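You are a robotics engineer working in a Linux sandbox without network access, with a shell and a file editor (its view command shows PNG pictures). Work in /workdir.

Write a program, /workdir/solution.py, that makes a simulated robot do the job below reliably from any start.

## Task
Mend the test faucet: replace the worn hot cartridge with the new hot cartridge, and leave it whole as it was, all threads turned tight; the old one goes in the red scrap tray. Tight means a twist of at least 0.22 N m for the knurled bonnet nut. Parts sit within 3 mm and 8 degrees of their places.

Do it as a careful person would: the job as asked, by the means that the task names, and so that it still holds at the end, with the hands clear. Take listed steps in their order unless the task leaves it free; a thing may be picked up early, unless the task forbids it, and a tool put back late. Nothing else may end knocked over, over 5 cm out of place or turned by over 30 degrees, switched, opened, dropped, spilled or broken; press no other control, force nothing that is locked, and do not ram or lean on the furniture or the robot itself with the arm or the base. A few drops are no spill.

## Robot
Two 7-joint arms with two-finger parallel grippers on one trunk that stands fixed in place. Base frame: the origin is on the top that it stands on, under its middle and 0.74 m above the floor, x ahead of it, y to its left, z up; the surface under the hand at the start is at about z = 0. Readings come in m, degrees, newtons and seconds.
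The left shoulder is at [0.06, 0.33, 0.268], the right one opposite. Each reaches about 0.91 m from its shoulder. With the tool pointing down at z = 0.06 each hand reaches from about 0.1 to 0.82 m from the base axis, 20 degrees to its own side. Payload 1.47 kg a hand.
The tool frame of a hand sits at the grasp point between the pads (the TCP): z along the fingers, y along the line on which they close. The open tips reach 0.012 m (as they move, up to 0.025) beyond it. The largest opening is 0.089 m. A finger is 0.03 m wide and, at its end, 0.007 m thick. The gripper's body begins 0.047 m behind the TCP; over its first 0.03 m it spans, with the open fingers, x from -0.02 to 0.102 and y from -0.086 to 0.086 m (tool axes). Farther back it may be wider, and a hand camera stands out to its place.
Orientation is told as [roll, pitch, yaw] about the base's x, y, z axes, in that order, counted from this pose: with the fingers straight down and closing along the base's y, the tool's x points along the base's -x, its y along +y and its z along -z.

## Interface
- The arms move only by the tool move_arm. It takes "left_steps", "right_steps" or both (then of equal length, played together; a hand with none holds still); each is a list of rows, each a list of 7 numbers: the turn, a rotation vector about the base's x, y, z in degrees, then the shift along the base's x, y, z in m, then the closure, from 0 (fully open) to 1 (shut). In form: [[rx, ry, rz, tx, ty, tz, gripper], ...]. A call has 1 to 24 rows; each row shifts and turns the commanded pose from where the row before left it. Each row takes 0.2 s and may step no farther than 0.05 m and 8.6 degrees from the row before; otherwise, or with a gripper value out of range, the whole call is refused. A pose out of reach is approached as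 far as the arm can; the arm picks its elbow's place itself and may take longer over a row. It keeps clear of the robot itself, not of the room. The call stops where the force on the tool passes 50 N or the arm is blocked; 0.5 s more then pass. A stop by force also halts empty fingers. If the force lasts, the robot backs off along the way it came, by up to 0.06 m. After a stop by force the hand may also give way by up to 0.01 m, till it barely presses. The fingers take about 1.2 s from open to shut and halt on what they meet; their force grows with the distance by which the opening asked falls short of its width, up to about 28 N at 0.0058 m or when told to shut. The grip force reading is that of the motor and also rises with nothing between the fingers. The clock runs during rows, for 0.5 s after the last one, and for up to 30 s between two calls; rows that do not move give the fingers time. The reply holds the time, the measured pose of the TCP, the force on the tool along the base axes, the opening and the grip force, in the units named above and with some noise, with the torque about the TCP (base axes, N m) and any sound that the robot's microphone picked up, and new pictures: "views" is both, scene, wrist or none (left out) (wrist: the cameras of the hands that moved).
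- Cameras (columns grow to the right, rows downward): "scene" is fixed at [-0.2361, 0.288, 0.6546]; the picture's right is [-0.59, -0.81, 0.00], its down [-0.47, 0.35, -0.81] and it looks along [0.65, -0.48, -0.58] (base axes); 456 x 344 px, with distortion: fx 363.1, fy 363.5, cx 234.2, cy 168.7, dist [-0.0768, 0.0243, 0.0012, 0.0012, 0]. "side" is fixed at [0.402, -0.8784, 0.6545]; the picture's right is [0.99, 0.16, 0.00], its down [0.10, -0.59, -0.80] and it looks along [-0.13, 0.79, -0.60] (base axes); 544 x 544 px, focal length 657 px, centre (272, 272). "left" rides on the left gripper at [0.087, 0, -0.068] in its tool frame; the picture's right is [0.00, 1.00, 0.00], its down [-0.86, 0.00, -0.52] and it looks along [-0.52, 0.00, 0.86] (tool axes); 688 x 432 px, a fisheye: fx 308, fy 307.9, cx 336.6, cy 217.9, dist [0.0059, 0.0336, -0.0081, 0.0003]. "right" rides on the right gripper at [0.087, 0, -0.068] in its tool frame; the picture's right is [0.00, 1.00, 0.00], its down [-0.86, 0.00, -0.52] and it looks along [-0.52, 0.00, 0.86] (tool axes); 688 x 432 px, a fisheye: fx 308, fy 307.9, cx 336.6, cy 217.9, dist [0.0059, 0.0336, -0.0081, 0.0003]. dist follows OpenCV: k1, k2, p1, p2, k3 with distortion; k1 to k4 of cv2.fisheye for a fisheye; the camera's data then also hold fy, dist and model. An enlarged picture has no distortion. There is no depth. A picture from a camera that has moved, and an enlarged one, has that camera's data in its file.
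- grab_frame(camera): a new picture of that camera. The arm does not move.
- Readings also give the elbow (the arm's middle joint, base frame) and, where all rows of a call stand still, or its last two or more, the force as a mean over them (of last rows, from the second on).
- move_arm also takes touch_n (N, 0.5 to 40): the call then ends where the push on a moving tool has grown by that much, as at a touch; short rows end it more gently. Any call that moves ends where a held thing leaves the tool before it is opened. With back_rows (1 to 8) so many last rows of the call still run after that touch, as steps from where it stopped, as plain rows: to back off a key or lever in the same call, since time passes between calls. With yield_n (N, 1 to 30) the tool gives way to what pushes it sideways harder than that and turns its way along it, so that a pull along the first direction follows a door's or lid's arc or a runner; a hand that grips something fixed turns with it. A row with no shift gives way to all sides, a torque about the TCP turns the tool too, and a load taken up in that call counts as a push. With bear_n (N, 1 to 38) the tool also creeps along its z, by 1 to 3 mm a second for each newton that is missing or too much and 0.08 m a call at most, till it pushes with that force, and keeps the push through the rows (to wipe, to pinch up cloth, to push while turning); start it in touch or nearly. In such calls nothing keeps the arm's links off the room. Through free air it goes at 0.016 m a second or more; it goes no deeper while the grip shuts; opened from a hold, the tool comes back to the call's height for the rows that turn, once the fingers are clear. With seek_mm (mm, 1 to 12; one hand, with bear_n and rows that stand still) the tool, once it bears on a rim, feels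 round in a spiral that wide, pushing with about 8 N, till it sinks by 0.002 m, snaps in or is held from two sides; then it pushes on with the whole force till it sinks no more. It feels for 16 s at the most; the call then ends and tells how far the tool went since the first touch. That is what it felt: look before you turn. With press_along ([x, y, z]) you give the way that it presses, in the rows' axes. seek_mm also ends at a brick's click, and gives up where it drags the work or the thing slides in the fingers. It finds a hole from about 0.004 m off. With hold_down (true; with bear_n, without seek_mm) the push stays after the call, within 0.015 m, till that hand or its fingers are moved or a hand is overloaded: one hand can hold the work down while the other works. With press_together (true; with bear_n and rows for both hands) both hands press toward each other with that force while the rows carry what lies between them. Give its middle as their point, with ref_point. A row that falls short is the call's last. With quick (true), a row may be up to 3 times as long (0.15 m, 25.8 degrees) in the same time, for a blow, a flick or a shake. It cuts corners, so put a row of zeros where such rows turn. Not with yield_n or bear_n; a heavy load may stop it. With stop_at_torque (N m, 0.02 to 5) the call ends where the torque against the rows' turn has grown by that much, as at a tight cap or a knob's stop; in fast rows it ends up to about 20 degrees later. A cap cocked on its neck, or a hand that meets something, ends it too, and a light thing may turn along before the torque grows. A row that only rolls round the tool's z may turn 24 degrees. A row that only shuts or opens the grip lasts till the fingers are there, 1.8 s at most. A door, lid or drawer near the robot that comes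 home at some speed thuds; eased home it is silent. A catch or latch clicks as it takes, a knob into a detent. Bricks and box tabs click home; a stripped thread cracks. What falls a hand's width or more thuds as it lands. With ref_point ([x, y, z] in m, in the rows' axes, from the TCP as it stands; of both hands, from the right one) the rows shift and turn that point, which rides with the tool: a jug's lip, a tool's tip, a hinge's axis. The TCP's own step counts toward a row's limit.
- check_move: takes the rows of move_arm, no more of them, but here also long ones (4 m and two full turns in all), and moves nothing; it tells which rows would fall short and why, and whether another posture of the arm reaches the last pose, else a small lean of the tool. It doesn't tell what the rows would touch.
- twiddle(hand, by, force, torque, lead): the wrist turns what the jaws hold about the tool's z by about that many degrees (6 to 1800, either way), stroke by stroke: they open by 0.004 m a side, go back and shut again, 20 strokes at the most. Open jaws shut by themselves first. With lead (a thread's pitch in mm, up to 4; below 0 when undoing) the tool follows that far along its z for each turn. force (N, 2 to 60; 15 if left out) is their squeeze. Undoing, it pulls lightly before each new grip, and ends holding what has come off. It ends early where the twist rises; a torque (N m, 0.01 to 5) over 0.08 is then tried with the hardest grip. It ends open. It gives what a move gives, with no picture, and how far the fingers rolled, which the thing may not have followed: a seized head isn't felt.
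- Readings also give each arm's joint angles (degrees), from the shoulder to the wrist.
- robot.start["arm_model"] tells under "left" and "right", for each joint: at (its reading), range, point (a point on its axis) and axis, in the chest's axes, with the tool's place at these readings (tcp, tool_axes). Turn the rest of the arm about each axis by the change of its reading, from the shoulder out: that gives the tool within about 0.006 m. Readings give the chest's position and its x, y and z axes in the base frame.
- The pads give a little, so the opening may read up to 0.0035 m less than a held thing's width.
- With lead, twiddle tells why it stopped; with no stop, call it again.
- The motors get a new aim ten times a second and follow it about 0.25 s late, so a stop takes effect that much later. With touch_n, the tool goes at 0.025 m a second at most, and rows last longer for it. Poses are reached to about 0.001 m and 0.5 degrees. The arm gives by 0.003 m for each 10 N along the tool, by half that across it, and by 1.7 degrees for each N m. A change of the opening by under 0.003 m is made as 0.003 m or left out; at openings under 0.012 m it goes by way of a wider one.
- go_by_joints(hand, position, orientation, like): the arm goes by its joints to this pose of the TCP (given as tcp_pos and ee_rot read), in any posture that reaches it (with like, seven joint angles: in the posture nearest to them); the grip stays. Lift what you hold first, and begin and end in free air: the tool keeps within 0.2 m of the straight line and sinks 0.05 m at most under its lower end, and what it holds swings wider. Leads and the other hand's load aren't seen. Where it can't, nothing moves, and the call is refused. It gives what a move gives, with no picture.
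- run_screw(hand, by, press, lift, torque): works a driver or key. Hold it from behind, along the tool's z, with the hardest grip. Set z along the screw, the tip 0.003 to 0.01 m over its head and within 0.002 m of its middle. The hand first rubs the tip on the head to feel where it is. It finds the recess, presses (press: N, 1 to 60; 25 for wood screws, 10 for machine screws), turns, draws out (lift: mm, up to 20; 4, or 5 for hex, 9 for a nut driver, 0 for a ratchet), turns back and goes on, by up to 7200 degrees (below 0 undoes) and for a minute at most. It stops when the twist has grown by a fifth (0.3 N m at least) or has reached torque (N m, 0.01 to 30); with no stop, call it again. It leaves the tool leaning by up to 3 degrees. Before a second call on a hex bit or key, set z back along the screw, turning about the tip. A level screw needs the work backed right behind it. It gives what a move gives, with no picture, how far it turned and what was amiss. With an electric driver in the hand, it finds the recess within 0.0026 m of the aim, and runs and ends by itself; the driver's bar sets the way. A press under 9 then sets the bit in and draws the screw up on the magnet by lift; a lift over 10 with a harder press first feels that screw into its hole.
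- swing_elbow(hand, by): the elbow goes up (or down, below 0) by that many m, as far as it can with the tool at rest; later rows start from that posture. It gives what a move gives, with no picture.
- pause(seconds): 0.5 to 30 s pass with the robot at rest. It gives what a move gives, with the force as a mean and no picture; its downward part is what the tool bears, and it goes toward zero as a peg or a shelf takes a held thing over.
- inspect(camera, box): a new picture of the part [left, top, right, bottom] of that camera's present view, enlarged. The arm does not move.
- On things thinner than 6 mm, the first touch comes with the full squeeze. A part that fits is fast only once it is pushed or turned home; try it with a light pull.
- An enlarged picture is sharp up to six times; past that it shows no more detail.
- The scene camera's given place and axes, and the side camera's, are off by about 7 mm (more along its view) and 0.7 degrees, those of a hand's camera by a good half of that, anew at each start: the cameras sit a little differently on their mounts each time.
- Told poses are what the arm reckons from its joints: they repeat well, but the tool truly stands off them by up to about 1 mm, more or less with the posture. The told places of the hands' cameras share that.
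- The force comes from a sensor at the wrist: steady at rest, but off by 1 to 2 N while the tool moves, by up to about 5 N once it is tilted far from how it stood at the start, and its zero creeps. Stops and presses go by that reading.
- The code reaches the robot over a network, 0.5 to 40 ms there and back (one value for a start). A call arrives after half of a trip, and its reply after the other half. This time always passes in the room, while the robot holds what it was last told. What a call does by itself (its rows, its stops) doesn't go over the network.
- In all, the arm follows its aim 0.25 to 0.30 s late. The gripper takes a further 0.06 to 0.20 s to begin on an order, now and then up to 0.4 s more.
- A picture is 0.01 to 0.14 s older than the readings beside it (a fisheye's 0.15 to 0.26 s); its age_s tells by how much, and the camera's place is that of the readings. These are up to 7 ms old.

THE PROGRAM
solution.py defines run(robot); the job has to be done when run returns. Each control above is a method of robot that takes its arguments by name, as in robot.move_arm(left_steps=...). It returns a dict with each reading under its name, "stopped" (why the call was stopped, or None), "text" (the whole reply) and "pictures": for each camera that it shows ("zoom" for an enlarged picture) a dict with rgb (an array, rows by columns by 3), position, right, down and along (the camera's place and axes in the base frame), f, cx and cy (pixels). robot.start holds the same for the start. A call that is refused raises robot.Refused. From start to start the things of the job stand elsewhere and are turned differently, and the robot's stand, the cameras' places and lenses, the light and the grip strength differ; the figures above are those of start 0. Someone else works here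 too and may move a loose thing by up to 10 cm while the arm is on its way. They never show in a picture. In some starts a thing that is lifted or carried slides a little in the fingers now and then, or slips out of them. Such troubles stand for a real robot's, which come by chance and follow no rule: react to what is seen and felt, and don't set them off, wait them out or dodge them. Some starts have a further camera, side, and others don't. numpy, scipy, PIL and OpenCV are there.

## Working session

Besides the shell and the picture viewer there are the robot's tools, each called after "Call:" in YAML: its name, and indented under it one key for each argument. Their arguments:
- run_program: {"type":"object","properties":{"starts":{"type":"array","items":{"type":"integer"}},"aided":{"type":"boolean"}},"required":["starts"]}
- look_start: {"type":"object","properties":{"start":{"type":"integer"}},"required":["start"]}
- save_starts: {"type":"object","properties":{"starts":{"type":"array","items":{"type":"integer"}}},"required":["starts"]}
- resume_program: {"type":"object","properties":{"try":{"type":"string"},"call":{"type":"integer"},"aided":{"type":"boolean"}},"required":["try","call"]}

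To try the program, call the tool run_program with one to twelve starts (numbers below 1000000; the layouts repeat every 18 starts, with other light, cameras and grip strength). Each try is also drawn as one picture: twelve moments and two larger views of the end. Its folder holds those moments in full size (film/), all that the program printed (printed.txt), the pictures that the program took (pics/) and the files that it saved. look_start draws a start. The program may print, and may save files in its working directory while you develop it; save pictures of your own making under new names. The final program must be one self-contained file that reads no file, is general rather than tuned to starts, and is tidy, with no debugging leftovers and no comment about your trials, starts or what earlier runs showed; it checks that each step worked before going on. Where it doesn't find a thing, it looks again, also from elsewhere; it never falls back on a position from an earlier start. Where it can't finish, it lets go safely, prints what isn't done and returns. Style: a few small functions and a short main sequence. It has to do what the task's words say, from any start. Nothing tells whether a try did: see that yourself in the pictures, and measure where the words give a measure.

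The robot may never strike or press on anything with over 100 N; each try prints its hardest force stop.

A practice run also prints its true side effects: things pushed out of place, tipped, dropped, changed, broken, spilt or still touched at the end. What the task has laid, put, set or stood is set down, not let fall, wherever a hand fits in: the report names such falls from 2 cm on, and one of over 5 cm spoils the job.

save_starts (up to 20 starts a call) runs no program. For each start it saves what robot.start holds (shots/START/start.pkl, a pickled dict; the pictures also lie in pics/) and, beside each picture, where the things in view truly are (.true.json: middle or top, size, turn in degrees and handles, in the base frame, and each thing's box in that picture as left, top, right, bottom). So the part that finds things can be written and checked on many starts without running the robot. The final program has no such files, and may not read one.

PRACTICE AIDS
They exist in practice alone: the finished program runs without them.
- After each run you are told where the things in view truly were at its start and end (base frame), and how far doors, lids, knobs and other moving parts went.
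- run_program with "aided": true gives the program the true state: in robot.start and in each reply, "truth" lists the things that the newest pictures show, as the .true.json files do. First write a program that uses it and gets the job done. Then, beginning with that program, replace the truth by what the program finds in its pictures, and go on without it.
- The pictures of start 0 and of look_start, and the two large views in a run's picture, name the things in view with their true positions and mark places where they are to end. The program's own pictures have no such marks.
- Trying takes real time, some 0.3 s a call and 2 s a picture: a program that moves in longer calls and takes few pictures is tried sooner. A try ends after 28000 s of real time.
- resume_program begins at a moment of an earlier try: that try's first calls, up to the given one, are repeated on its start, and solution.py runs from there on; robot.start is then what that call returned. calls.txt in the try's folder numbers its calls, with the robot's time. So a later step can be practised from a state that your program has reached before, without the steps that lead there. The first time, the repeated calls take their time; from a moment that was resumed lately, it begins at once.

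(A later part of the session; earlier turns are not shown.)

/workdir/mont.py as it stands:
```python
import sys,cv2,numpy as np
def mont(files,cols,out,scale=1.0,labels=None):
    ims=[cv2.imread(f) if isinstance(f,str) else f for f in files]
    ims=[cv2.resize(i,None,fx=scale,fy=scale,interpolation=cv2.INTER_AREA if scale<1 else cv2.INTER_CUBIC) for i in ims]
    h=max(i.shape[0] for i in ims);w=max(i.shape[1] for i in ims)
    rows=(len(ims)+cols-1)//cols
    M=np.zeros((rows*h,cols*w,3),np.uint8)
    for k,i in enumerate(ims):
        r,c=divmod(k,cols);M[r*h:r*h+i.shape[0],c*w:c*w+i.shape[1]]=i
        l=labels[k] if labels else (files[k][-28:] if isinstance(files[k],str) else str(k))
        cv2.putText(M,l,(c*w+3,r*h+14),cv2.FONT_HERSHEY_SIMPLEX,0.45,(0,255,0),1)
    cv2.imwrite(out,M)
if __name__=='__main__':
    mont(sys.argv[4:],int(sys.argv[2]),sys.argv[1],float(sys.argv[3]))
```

View /tmp/m.png

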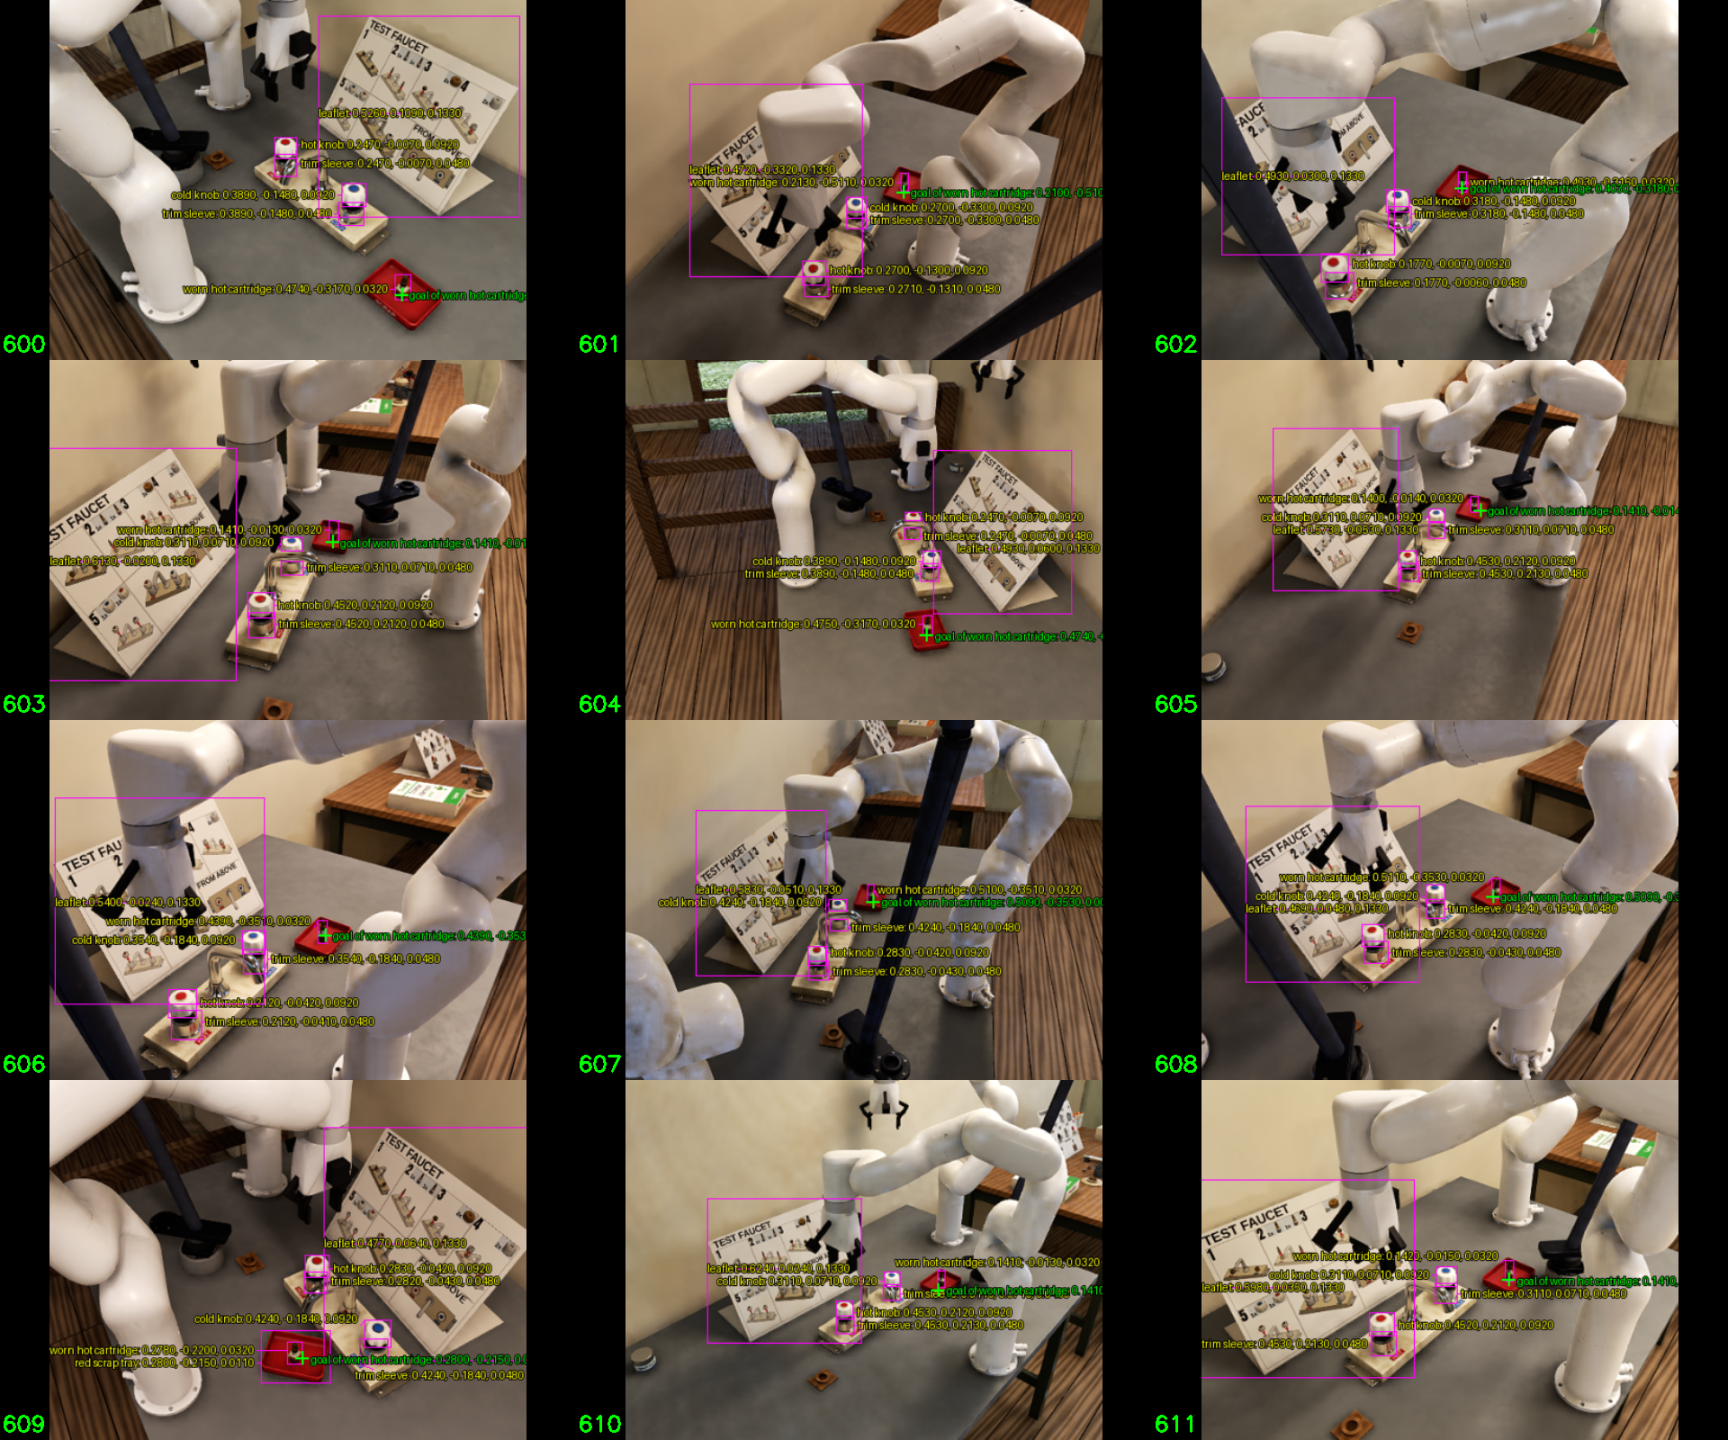

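Call:
run_program:
  starts: [612,613,614,615,616,617,9013,9020,9027,9034,9041,9048]

```text
start 612: the program ran to its end; ended at 1733 s after 1242 calls; force stops 0; side effects: faucet hot nut on the floor; picture: runs/045_start612/film.png
truly, at the start (base frame, m): hot cartridge middle [0.15, 0.081, 0.028], turned 33.0 degrees; trim sleeve middle [0.283, -0.042, 0.048], turned -45.0 degrees; trim sleeve middle [0.424, -0.184, 0.048], turned -45.0 degrees; hot knob middle [0.283, -0.042, 0.092], turned -45.0 degrees; cold knob middle [0.424, -0.184, 0.092], turned -45.0 degrees; red scrap tray top [0.509, -0.353, 0.004], turned -45.0 degrees; leaflet middle [0.53, 0.108, 0.133], turned -51.0 degrees; red scrap tray middle [0.509, -0.353, 0.011], turned -45.0 degrees
truly, at the end (base frame, m): hot cartridge middle [0.283, -0.042, 0.062], turned 135.0 degrees; trim sleeve middle [0.163, -0.092, 0.018], turned 0.0 degrees; trim sleeve middle [0.424, -0.184, 0.048], turned -45.0 degrees; hot knob middle [0.247, 0.106, 0.016], turned -30.0 degrees; cold knob middle [0.424, -0.184, 0.092], turned -45.0 degrees; worn hot cartridge middle [0.51, -0.353, 0.032], turned -91.0 degrees; red scrap tray top [0.509, -0.353, 0.004], turned -45.0 degrees; red scrap tray middle [0.509, -0.353, 0.011], turned -45.0 degrees; faucet grease tin middle [0.184, 0.495, 0.02], turned -45.0 degrees
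With the bonnet nut: stopped in row 7 (right hand): the held thing left the tool; the commanded pose is now the measured one.
With the bonnet nut: it is not where it was.
Stopped, as the bonnet nut is nowhere to be seen. Not done: fit the bonnet nut, fit the trim sleeve, fit the knob.

start 613: the program ran to its end; ended at 501 s after 337 calls; force stops 0; side effects: none; picture: runs/045_start613/film.png
truly, at the start (base frame, m): hot cartridge middle [0.257, 0.077, 0.028], turned 86.0 degrees; trim sleeve middle [0.212, -0.042, 0.048], turned -45.0 degrees; trim sleeve middle [0.354, -0.184, 0.048], turned -45.0 degrees; hot knob middle [0.212, -0.042, 0.092], turned -45.0 degrees; cold knob middle [0.354, -0.184, 0.092], turned -45.0 degrees; red scrap tray top [0.439, -0.353, 0.004], turned -45.0 degrees; leaflet middle [0.526, 0.006, 0.133], turned -42.0 degrees; red scrap tray middle [0.439, -0.353, 0.011], turned -45.0 degrees
truly, at the end (base frame, m): hot cartridge middle [0.212, -0.043, 0.062], turned 134.0 degrees; trim sleeve middle [0.211, -0.042, 0.048], turned -45.0 degrees; trim sleeve middle [0.354, -0.184, 0.048], turned -45.0 degrees; hot knob middle [0.212, -0.042, 0.092], turned -45.0 degrees; cold knob middle [0.354, -0.184, 0.092], turned -45.0 degrees; worn hot cartridge middle [0.439, -0.352, 0.032], turned -90.0 degrees; red scrap tray top [0.439, -0.353, 0.004], turned -45.0 degrees; leaflet middle [0.526, 0.006, 0.133], turned -42.0 degrees
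The bonnet nut is tight, at 0.46 N m.
With the knob: stopped in row 7 (right hand): the held thing left the tool; the commanded pose is now the measured one.
The faucet is mended.

start 614: the program ran to its end; ended at 503 s after 356 calls; force stops 0; side effects: none; picture: runs/045_start614/film.png
truly, at the start (base frame, m): hot cartridge middle [0.564, 0.25, 0.028], turned 35.0 degrees; trim sleeve middle [0.453, 0.212, 0.048], turned -135.0 degrees; trim sleeve middle [0.311, 0.071, 0.048], turned -135.0 degrees; hot knob middle [0.453, 0.212, 0.092], turned -135.0 degrees; cold knob middle [0.311, 0.071, 0.092], turned -135.0 degrees; red scrap tray top [0.141, -0.014, 0.004], turned -135.0 degrees; leaflet middle [0.561, 0.006, 0.133], turned -131.0 degrees
truly, at the end (base frame, m): hot cartridge middle [0.452, 0.212, 0.062], turned 45.0 degrees; trim sleeve middle [0.451, 0.213, 0.048], turned -135.0 degrees; cold cartridge middle [0.311, 0.071, 0.062], turned -135.0 degrees; trim sleeve middle [0.311, 0.071, 0.048], turned -135.0 degrees; knurled bonnet nut middle [0.453, 0.212, 0.051], turned 64.0 degrees; hot knob middle [0.453, 0.212, 0.092], turned -135.0 degrees; cold knob middle [0.311, 0.071, 0.092], turned -135.0 degrees; worn hot cartridge middle [0.142, -0.014, 0.032], turned -150.0 degrees; red scrap tray top [0.141, -0.014, 0.004], turned -135.0 degrees; leaflet middle [0.561, 0.006, 0.133], turned -131.0 degrees
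With the bonnet nut: the fingers did not close on it.
The bonnet nut is tight, at 0.40 N m.
The faucet is mended.

start 615: the program ran to its end; ended at 526 s after 351 calls; force stops 0; side effects: none; picture: runs/045_start615/film.png
truly, at the start (base frame, m): hot cartridge middle [0.244, 0.082, 0.028], turned 55.0 degrees; trim sleeve middle [0.283, -0.042, 0.048], turned -45.0 degrees; trim sleeve middle [0.424, -0.184, 0.048], turned -45.0 degrees; hot knob middle [0.283, -0.042, 0.092], turned -45.0 degrees; cold knob middle [0.424, -0.184, 0.092], turned -45.0 degrees; red scrap tray top [0.509, -0.353, 0.004], turned -45.0 degrees; leaflet middle [0.5, 0.022, 0.133], turned -44.0 degrees; red scrap tray middle [0.509, -0.353, 0.011], turned -45.0 degrees
truly, at the end (base frame, m): hot cartridge middle [0.284, -0.043, 0.062], turned 134.0 degrees; trim sleeve middle [0.283, -0.041, 0.048], turned -45.0 degrees; trim sleeve middle [0.424, -0.184, 0.048], turned -45.0 degrees; hot knob middle [0.283, -0.042, 0.092], turned -45.0 degrees; cold knob middle [0.424, -0.184, 0.092], turned -45.0 degrees; worn hot cartridge middle [0.509, -0.353, 0.032], turned -91.0 degrees; red scrap tray top [0.509, -0.353, 0.004], turned -45.0 degrees; leaflet middle [0.5, 0.022, 0.133], turned -44.0 degrees
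The bonnet nut is tight, at 0.42 N m.
With the knob: stopped in row 7 (right hand): the held thing left the tool; the commanded pose is now the measured one.
The faucet is mended.

start 616: the program ran to its end; ended at 474 s after 334 calls; force stops 0; side effects: none; picture: runs/045_start616/film.png
truly, at the start (base frame, m): hot cartridge middle [0.158, -0.249, 0.028], turned -60.0 degrees; trim sleeve middle [0.212, 0.028, 0.048], turned -45.0 degrees; trim sleeve middle [0.354, -0.113, 0.048], turned -45.0 degrees; hot knob middle [0.212, 0.028, 0.092], turned -45.0 degrees; cold knob middle [0.354, -0.113, 0.092], turned -45.0 degrees; red scrap tray top [0.439, -0.283, 0.004], turned -45.0 degrees; leaflet middle [0.516, -0.023, 0.133], turned -43.0 degrees; red scrap tray middle [0.439, -0.283, 0.011], turned -45.0 degrees
truly, at the end (base frame, m): hot cartridge middle [0.212, 0.029, 0.062], turned -45.0 degrees; trim sleeve middle [0.212, 0.028, 0.048], turned -45.0 degrees; trim sleeve middle [0.354, -0.113, 0.048], turned -45.0 degrees; hot knob middle [0.212, 0.028, 0.092], turned -45.0 degrees; cold knob middle [0.354, -0.113, 0.092], turned -45.0 degrees; worn hot cartridge middle [0.438, -0.284, 0.032], turned -59.0 degrees; red scrap tray top [0.439, -0.283, 0.004], turned -45.0 degrees; leaflet middle [0.516, -0.023, 0.133], turned -43.0 degrees
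The bonnet nut is tight, at 0.51 N m.
The faucet is mended.

start 617: the program ran to its end; ended at 583 s after 386 calls; force stops 0; side effects: none; picture: runs/045_start617/film.png
truly, at the start (base frame, m): hot cartridge middle [0.031, -0.184, 0.028], turned 68.0 degrees; trim sleeve middle [0.27, -0.13, 0.048], turned -90.0 degrees; trim sleeve middle [0.27, -0.33, 0.048], turned -90.0 degrees; hot knob middle [0.27, -0.13, 0.092], turned -90.0 degrees; cold knob middle [0.27, -0.33, 0.092], turned -90.0 degrees; red scrap tray top [0.21, -0.51, 0.004], turned -90.0 degrees; leaflet middle [0.5, -0.362, 0.133], turned -94.0 degrees
truly, at the end (base frame, m): hot cartridge middle [0.269, -0.13, 0.062], turned 90.0 degrees; trim sleeve middle [0.271, -0.129, 0.048], turned -90.0 degrees; trim sleeve middle [0.27, -0.33, 0.048], turned -90.0 degrees; hot knob middle [0.27, -0.13, 0.092], turned -90.0 degrees; cold knob middle [0.27, -0.33, 0.092], turned -90.0 degrees; worn hot cartridge middle [0.212, -0.511, 0.032], turned -150.0 degrees; red scrap tray top [0.21, -0.51, 0.004], turned -90.0 degrees; leaflet middle [0.5, -0.362, 0.133], turned -94.0 degrees
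The bonnet nut is tight, at 0.49 N m.
The faucet is mended.

start 9013: the program ran to its end; ended at 511 s after 352 calls; force stops 0; side effects: none; picture: runs/045_start9013/film.png
truly, at the start (base frame, m): hot cartridge middle [0.177, -0.101, 0.028], turned 37.0 degrees; trim sleeve middle [0.283, -0.042, 0.048], turned -45.0 degrees; trim sleeve middle [0.424, -0.184, 0.048], turned -45.0 degrees; hot knob middle [0.283, -0.042, 0.092], turned -45.0 degrees; cold knob middle [0.424, -0.184, 0.092], turned -45.0 degrees; red scrap tray top [0.509, -0.353, 0.004], turned -45.0 degrees; leaflet middle [0.583, -0.051, 0.133], turned -55.0 degrees
truly, at the end (base frame, m): hot cartridge middle [0.283, -0.043, 0.062], turned 135.0 degrees; trim sleeve middle [0.282, -0.043, 0.048], turned -44.0 degrees; trim sleeve middle [0.424, -0.184, 0.048], turned -45.0 degrees; hot knob middle [0.283, -0.042, 0.092], turned -44.0 degrees; cold knob middle [0.424, -0.184, 0.092], turned -45.0 degrees; worn hot cartridge middle [0.511, -0.352, 0.032], turned -102.0 degrees; red scrap tray top [0.509, -0.353, 0.004], turned -45.0 degrees; leaflet middle [0.583, -0.051, 0.133], turned -55.0 degrees
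The bonnet nut is tight, at 0.45 N m.
With the knob: stopped in row 7 (right hand): the held thing left the tool; the commanded pose is now the measured one.
The faucet is mended.

start 9020: the program ran to its end; ended at 439 s after 307 calls; force stops 0; side effects: none; picture: runs/045_start9020/film.png
truly, at the start (base frame, m): hot cartridge middle [0.564, 0.25, 0.028], turned 35.0 degrees; trim sleeve middle [0.453, 0.212, 0.048], turned -135.0 degrees; trim sleeve middle [0.311, 0.071, 0.048], turned -135.0 degrees; hot knob middle [0.453, 0.212, 0.092], turned -135.0 degrees; cold knob middle [0.311, 0.071, 0.092], turned -135.0 degrees; red scrap tray top [0.141, -0.014, 0.004], turned -135.0 degrees; leaflet middle [0.561, 0.006, 0.133], turned -131.0 degrees
truly, at the end (base frame, m): hot cartridge middle [0.452, 0.212, 0.062], turned 45.0 degrees; trim sleeve middle [0.452, 0.213, 0.048], turned -135.0 degrees; trim sleeve middle [0.311, 0.071, 0.048], turned -135.0 degrees; hot knob middle [0.453, 0.212, 0.092], turned -134.0 degrees; cold knob middle [0.311, 0.071, 0.092], turned -135.0 degrees; worn hot cartridge middle [0.142, -0.014, 0.032], turned -150.0 degrees; red scrap tray top [0.141, -0.014, 0.004], turned -135.0 degrees; leaflet middle [0.561, 0.006, 0.133], turned -131.0 degrees
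The bonnet nut is tight, at 0.40 N m.
The faucet is mended.

start 9027: the program ran to its end; ended at 451 s after 326 calls; force stops 0; side effects: none; picture: runs/045_start9027/film.png
truly, at the start (base frame, m): hot cartridge middle [0.439, 0.313, 0.028], turned -169.0 degrees; trim sleeve middle [0.453, 0.212, 0.048], turned -135.0 degrees; trim sleeve middle [0.311, 0.071, 0.048], turned -135.0 degrees; hot knob middle [0.453, 0.212, 0.092], turned -135.0 degrees; cold knob middle [0.311, 0.071, 0.092], turned -135.0 degrees; red scrap tray top [0.141, -0.014, 0.004], turned -135.0 degrees; leaflet middle [0.613, -0.02, 0.133], turned -140.0 degrees
truly, at the end (base frame, m): hot cartridge middle [0.452, 0.213, 0.062], turned -136.0 degrees; trim sleeve middle [0.453, 0.212, 0.048], turned -135.0 degrees; trim sleeve middle [0.311, 0.071, 0.048], turned -135.0 degrees; hot knob middle [0.453, 0.212, 0.092], turned -135.0 degrees; cold knob middle [0.311, 0.071, 0.092], turned -135.0 degrees; worn hot cartridge middle [0.14, -0.015, 0.032], turned -150.0 degrees; red scrap tray top [0.141, -0.014, 0.004], turned -135.0 degrees; leaflet middle [0.613, -0.02, 0.133], turned -140.0 degrees
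The bonnet nut is tight, at 0.55 N m.
The faucet is mended.

start 9034: the program ran to its end; ended at 1036 s after 701 calls; force stops 0; side effects: none; picture: runs/045_start9034/film.png
truly, at the start (base frame, m): hot cartridge middle [0.288, 0.195, 0.028], turned -102.0 degrees; trim sleeve middle [0.453, 0.212, 0.048], turned -135.0 degrees; trim sleeve middle [0.311, 0.071, 0.048], turned -135.0 degrees; hot knob middle [0.453, 0.212, 0.092], turned -135.0 degrees; cold knob middle [0.311, 0.071, 0.092], turned -135.0 degrees; red scrap tray top [0.141, -0.014, 0.004], turned -135.0 degrees; leaflet middle [0.624, 0.024, 0.133], turned -139.0 degrees
truly, at the end (base frame, m): hot cartridge middle [0.452, 0.212, 0.062], turned 43.0 degrees; trim sleeve middle [0.452, 0.212, 0.048], turned -36.0 degrees; trim sleeve middle [0.311, 0.071, 0.048], turned -135.0 degrees; knurled bonnet nut middle [0.453, 0.212, 0.051], turned -168.0 degrees; hot knob middle [0.453, 0.212, 0.092], turned -135.0 degrees; cold knob middle [0.311, 0.071, 0.092], turned -135.0 degrees; worn hot cartridge middle [0.142, -0.013, 0.032], turned -150.0 degrees; red scrap tray top [0.141, -0.014, 0.004], turned -135.0 degrees; leaflet middle [0.624, 0.024, 0.133], turned -139.0 degrees
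The bonnet nut is tight, at 0.45 N m.
With the trim sleeve: stopped in row 6 (left hand): the held thing left the tool; the commanded pose is now the measured one.
The faucet is mended.

start 9041: the program ran to its end; ended at 698 s after 467 calls; force stops 0; side effects: none; picture: runs/045_start9041/film.png
truly, at the start (base frame, m): hot cartridge middle [0.031, -0.184, 0.028], turned 68.0 degrees; trim sleeve middle [0.27, -0.13, 0.048], turned -90.0 degrees; trim sleeve middle [0.27, -0.33, 0.048], turned -90.0 degrees; hot knob middle [0.27, -0.13, 0.092], turned -90.0 degrees; cold knob middle [0.27, -0.33, 0.092], turned -90.0 degrees; red scrap tray top [0.21, -0.51, 0.004], turned -90.0 degrees; leaflet middle [0.5, -0.362, 0.133], turned -94.0 degrees
truly, at the end (base frame, m): hot cartridge middle [0.27, -0.131, 0.062], turned 91.0 degrees; trim sleeve middle [0.27, -0.13, 0.048], turned -90.0 degrees; trim sleeve middle [0.27, -0.33, 0.048], turned -90.0 degrees; hot knob middle [0.27, -0.13, 0.092], turned -90.0 degrees; cold knob middle [0.27, -0.33, 0.092], turned -90.0 degrees; worn hot cartridge middle [0.223, -0.511, 0.032], turned -8.0 degrees; red scrap tray top [0.21, -0.51, 0.004], turned -90.0 degrees; leaflet middle [0.5, -0.362, 0.133], turned -94.0 degrees
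With the worn cartridge: stopped in row 12 (right hand): the held thing left the tool; the commanded pose is now the measured one.
With the worn cartridge: stopped in row 8 (right hand): the held thing left the tool; the commanded pose is now the measured one.
With the bonnet nut: the fingers did not close on it.
The bonnet nut is tight, at 0.47 N m.
The faucet is mended.

start 9048: the program ran to its end; ended at 488 s after 318 calls; force stops 0; side effects: none; picture: runs/045_start9048/film.png
truly, at the start (base frame, m): hot cartridge middle [0.271, -0.248, 0.028], turned 152.0 degrees; trim sleeve middle [0.212, -0.042, 0.048], turned -45.0 degrees; trim sleeve middle [0.354, -0.184, 0.048], turned -45.0 degrees; hot knob middle [0.212, -0.042, 0.092], turned -45.0 degrees; cold knob middle [0.354, -0.184, 0.092], turned -45.0 degrees; red scrap tray top [0.439, -0.353, 0.004], turned -45.0 degrees; leaflet middle [0.54, -0.024, 0.133], turned -48.0 degrees; red scrap tray middle [0.439, -0.353, 0.011], turned -45.0 degrees
truly, at the end (base frame, m): hot cartridge middle [0.212, -0.042, 0.062], turned -46.0 degrees; trim sleeve middle [0.211, -0.043, 0.048], turned -45.0 degrees; trim sleeve middle [0.354, -0.184, 0.048], turned -45.0 degrees; hot knob middle [0.212, -0.042, 0.092], turned -45.0 degrees; cold knob middle [0.354, -0.184, 0.092], turned -45.0 degrees; worn hot cartridge middle [0.439, -0.353, 0.032], turned -90.0 degrees; red scrap tray top [0.439, -0.353, 0.004], turned -45.0 degrees; leaflet middle [0.54, -0.024, 0.133], turned -48.0 degrees
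The bonnet nut is tight, at 0.44 N m.
The faucet is mended.
```

```bash
cd /workdir; P=runs/045_start612/pics; ls $P/*.png | xargs -n1 basename | tr '\n' ' '; python - <<'E'
import cv2,glob,numpy as np
ims=[]
for d in sorted(glob.glob('/workdir/runs/045_start*')):
    im=cv2.imread(d+'/film.png')[600:,:640].copy(); cv2.putText(im,d.split('start')[-1],(2,390),0,0.8,(0,255,0),2); ims.append(im)
cv2.imwrite('/tmp/m.png',cv2.resize(np.vstack([np.hstack(ims[i:i+3]) for i in range(0,12,3)]),None,fx=0.85,fy=0.85,interpolation=cv2.INTER_AREA))
E
```

```text
000_left.png 000_right.png 000_scene.png 000_side.png 010_right.png 015_right.png 021_right.png 026_right.png 033_zoom.png 038_zoom.png 046_zoom.png 064_zoom.png 070_zoom.png 089_zoom.png 095_zoom.png 1003_zoom.png 1007_zoom.png 1011_zoom.png 1015_zoom.png 1019_zoom.png 1023_zoom.png 1027_zoom.png 1031_zoom.png 1035_zoom.png 1040_zoom.png 1046_right.png 1051_right.png 1057_zoom.png 1062_zoom.png 1066_zoom.png 1070_zoom.png 1074_zoom.png 1078_zoom.png 1082_zoom.png 1087_zoom.png 1093_right.png 1097_right.png 1102_zoom.png 1107_zoom.png 1112_zoom.png 1116_zoom.png 1123_zoom.png 1129_zoom.png 1133_right.png 1137_right.png 1142_zoom.png 1146_zoom.png 1150_zoom.png 1154_zoom.png 1159_zoom.png 1164_zoom.png 1168_zoom.png 1173_zoom.png 1177_right.png 1181_right.png 1185_zoom.png 1189_zoom.png 1193_zoom.png 1197_zoom.png 1202_zoom.png 1207_zoom.png 1211_zoom.png 1216_zoom.png 1220_right.png 1224_right.png 1228_zoom.png 1233_zoom.png 1238_zoom.png 1243_zoom.png 1248_zoom.png 1252_zoom.png 1257_zoom.png 1262_zoom.png 1268_right.png 1273_right.png 1278_zoom.png 1282_zoom.png 1286_zoom.png 1290_zoom.png 1295_zoom.png 1300_zoom.png 1304_zoom.png 1308_zoom.png 167_zoom.png 175_zoom.png 186_right.png 196_zoom.png 200_right.png 207_zoom.png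 219_zoom.png 227_zoom.png 232_zoom.png 246_zoom.png 250_zoom.png 255_right.png 259_right.png 263_zoom.png 269_zoom.png 273_zoom.png 278_zoom.png 285_right.png 289_right.png 293_right.png 298_right.png 303_zoom.png 308_zoom.png 314_zoom.png 319_zoom.png 324_zoom.png 331_zoom.png 336_zoom.png 340_zoom.png 345_zoom.png 350_zoom.png 355_zoom.png 360_zoom.png 365_zoom.png 369_zoom.png 374_zoom.png 379_zoom.png 383_zoom.png 387_zoom.png 393_zoom.png 397_zoom.png 402_zoom.png 406_zoom.png 411_zoom.png 415_zoom.png 419_zoom.png 423_zoom.png 427_zoom.png 431_zoom.png 435_zoom.png 440_zoom.png 444_zoom.png 448_zoom.png 452_zoom.png 456_zoom.png 461_zoom.png 465_zoom.png 469_zoom.png 473_zoom.png 477_zoom.png 481_zoom.png 487_zoom.png 491_zoom.png 496_zoom.png 501_zoom.png 506_zoom.png 511_zoom.png 517_zoom.png 522_zoom.png 528_zoom.png 532_zoom.png 536_zoom.png 541_zoom.png 545_zoom.png 549_zoom.png 553_zoom.png 557_zoom.png 561_zoom.png 565_zoom.png 571_zoom.png 576_zoom.png 580_zoom.png 584_zoom.png 588_zoom.png 592_zoom.png 598_zoom.png 603_zoom.png 608_zoom.png 613_zoom.png 618_zoom.png 623_zoom.png 627_zoom.png 632_zoom.png 638_zoom.png 642_zoom.png 646_zoom.png 650_zoom.png 656_zoom.png 662_zoom.png 667_zoom.png 672_zoom.png 676_zoom.png 680_right.png 684_right.png 688_zoom.png 692_zoom.png 696_zoom.png 700_zoom.png 706_right.png 710_right.png 714_right.png 718_right.png 722_zoom.png 727_zoom.png 732_zoom.png 737_zoom.png 743_zoom.png 747_zoom.png 752_zoom.png 757_zoom.png 761_zoom.png 765_zoom.png 769_zoom.png 773_zoom.png 778_zoom.png 782_zoom.png 786_zoom.png 790_zoom.png 794_zoom.png 798_zoom.png 802_zoom.png 806_zoom.png 810_zoom.png 816_zoom.png 820_zoom.png 824_zoom.png 828_zoom.png 832_zoom.png 836_zoom.png 840_zoom.png 844_zoom.png 848_zoom.png 852_zoom.png 857_zoom.png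 861_zoom.png 865_zoom.png 870_zoom.png 875_zoom.png 880_zoom.png 885_zoom.png 890_zoom.png 895_zoom.png 901_zoom.png 906_zoom.png 911_zoom.png 916_zoom.png 921_zoom.png 926_zoom.png 930_zoom.png 934_zoom.png 938_zoom.png 942_zoom.png 947_zoom.png 951_zoom.png 955_zoom.png 959_zoom.png 963_zoom.png 968_zoom.png 973_zoom.png 978_zoom.png 983_zoom.png 987_zoom.png 992_zoom.png 998_zoom.png 
```

View /tmp/m.png

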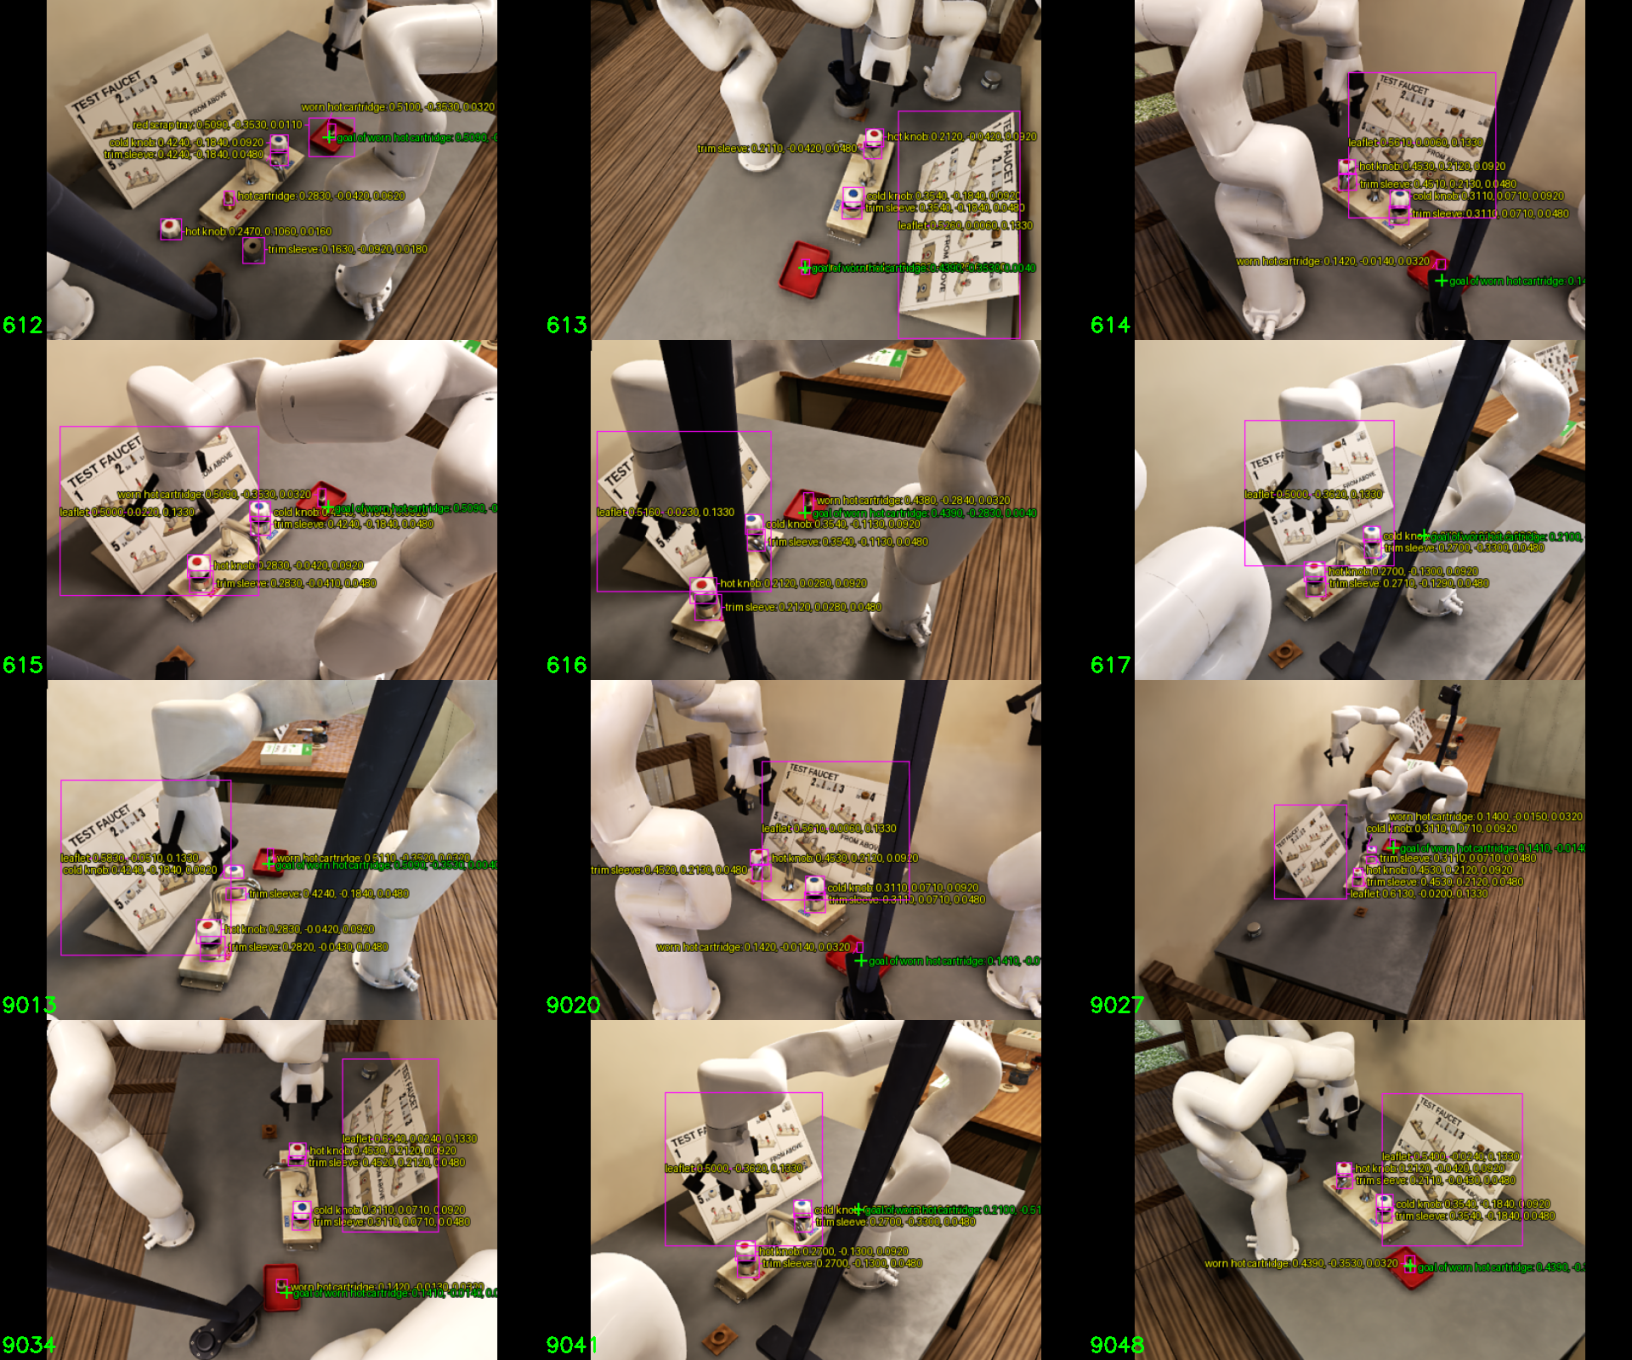

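```bash
cd /workdir; P=runs/045_start612/pics; python mont.py /tmp/m2.png 4 0.6 $P/232_zoom.png $P/246_zoom.png $P/250_zoom.png $P/255_right.png $P/259_right.png $P/263_zoom.png $P/269_zoom.png $P/273_zoom.png $P/285_right.png $P/289_right.png $P/293_right.png $P/298_right.png; grep -n -m3 -E '^2(2[0-9]|3[0-9]) ' runs/045_start612/calls.txt
```

```text
220:220 315.1 s check_move
221:221 318.9 s move_arm
222:222 319.9 s move_arm
```

View /tmp/m2.png

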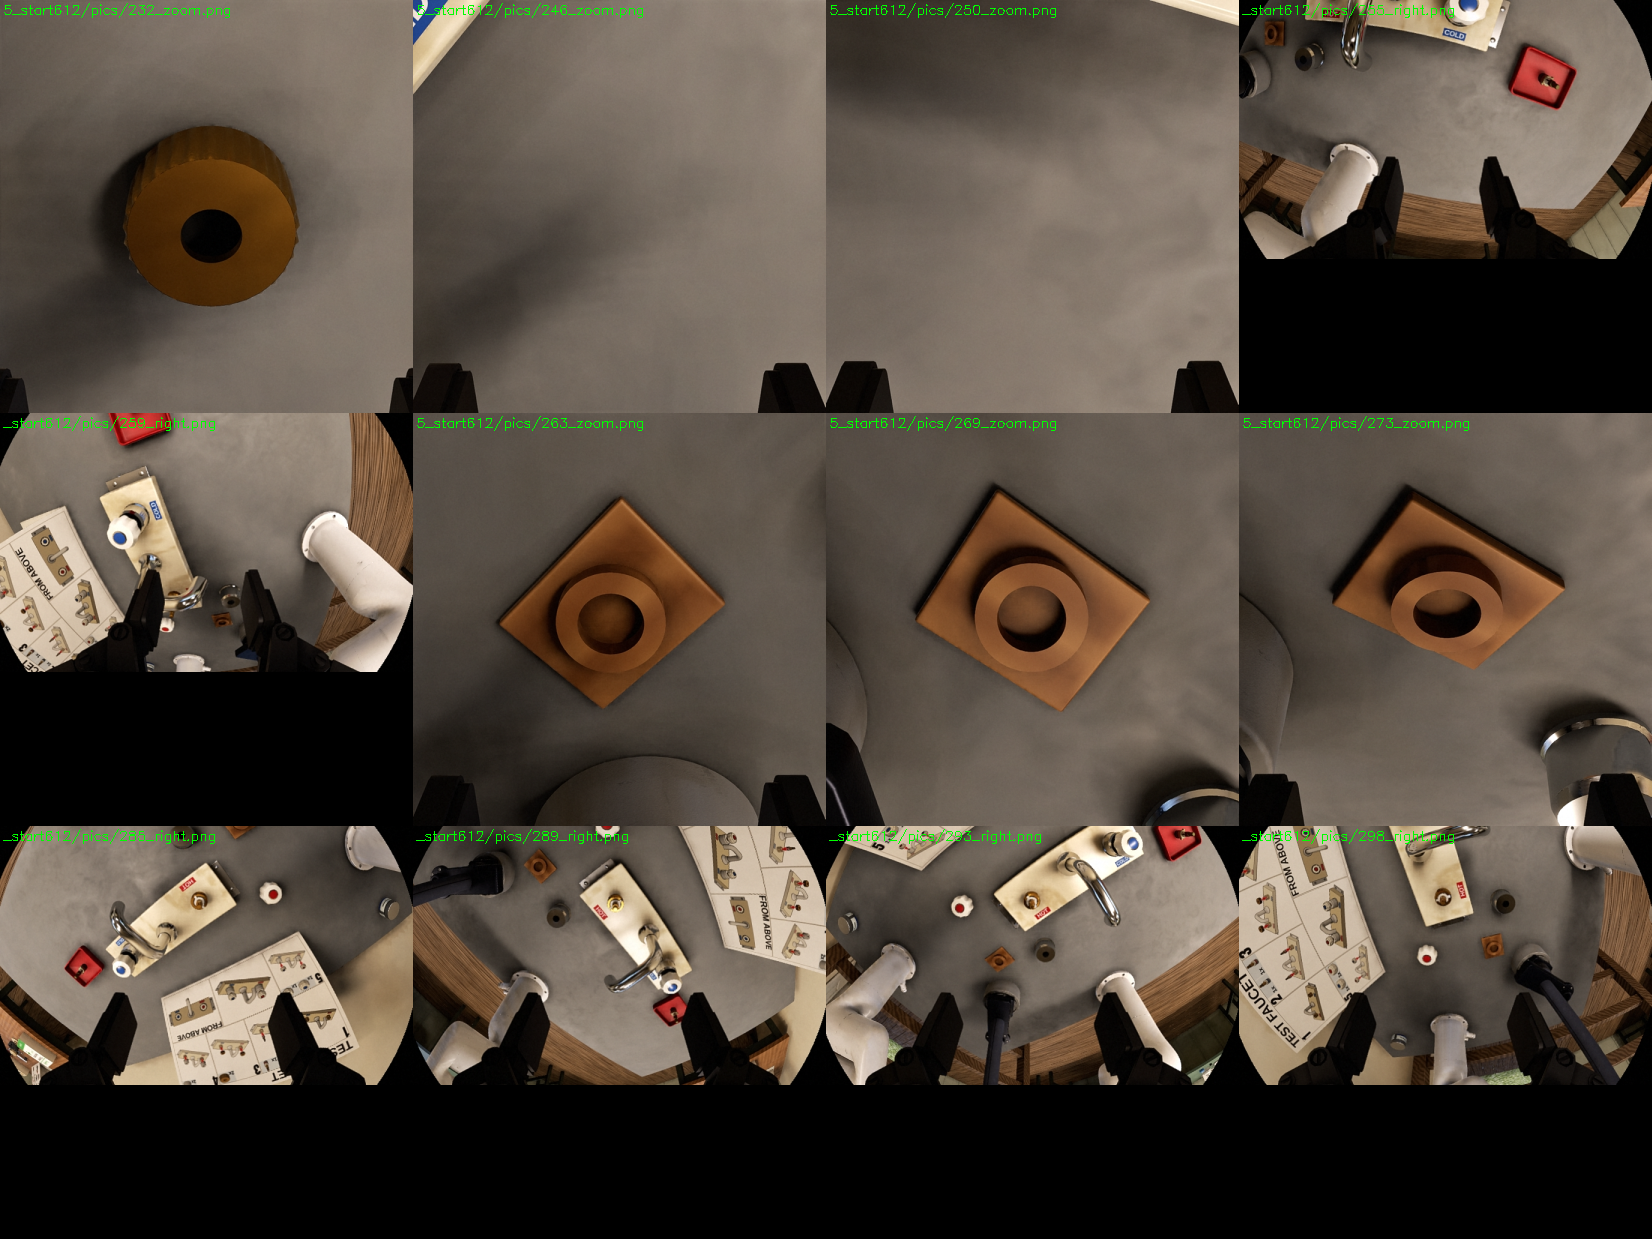

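```bash
cd /workdir; md5sum solution.py runs/044_start600/solution.py runs/045_start9048/solution.py; grep -nE 'DEV|say\(|open\(|truth|pickle' solution.py; grep -l mended runs/04[45]_*/printed.txt | wc -l; grep -l 'left the tool' runs/04[45]_*/printed.txt | wc -l; grep -l 'did not close' runs/04[45]_*/printed.txt | wc -l; grep -ho 'at 0\.[0-9]* N m' runs/04[45]_*/printed.txt | sort | sed -n '1p;$p'
```

```text
2fa47b7e2cdf24016d625c355eabadce  solution.py
2fa47b7e2cdf24016d625c355eabadce  runs/044_start600/solution.py
2fa47b7e2cdf24016d625c355eabadce  runs/045_start9048/solution.py
23
8
3
at 0.40 N m
at 0.58 N m
```

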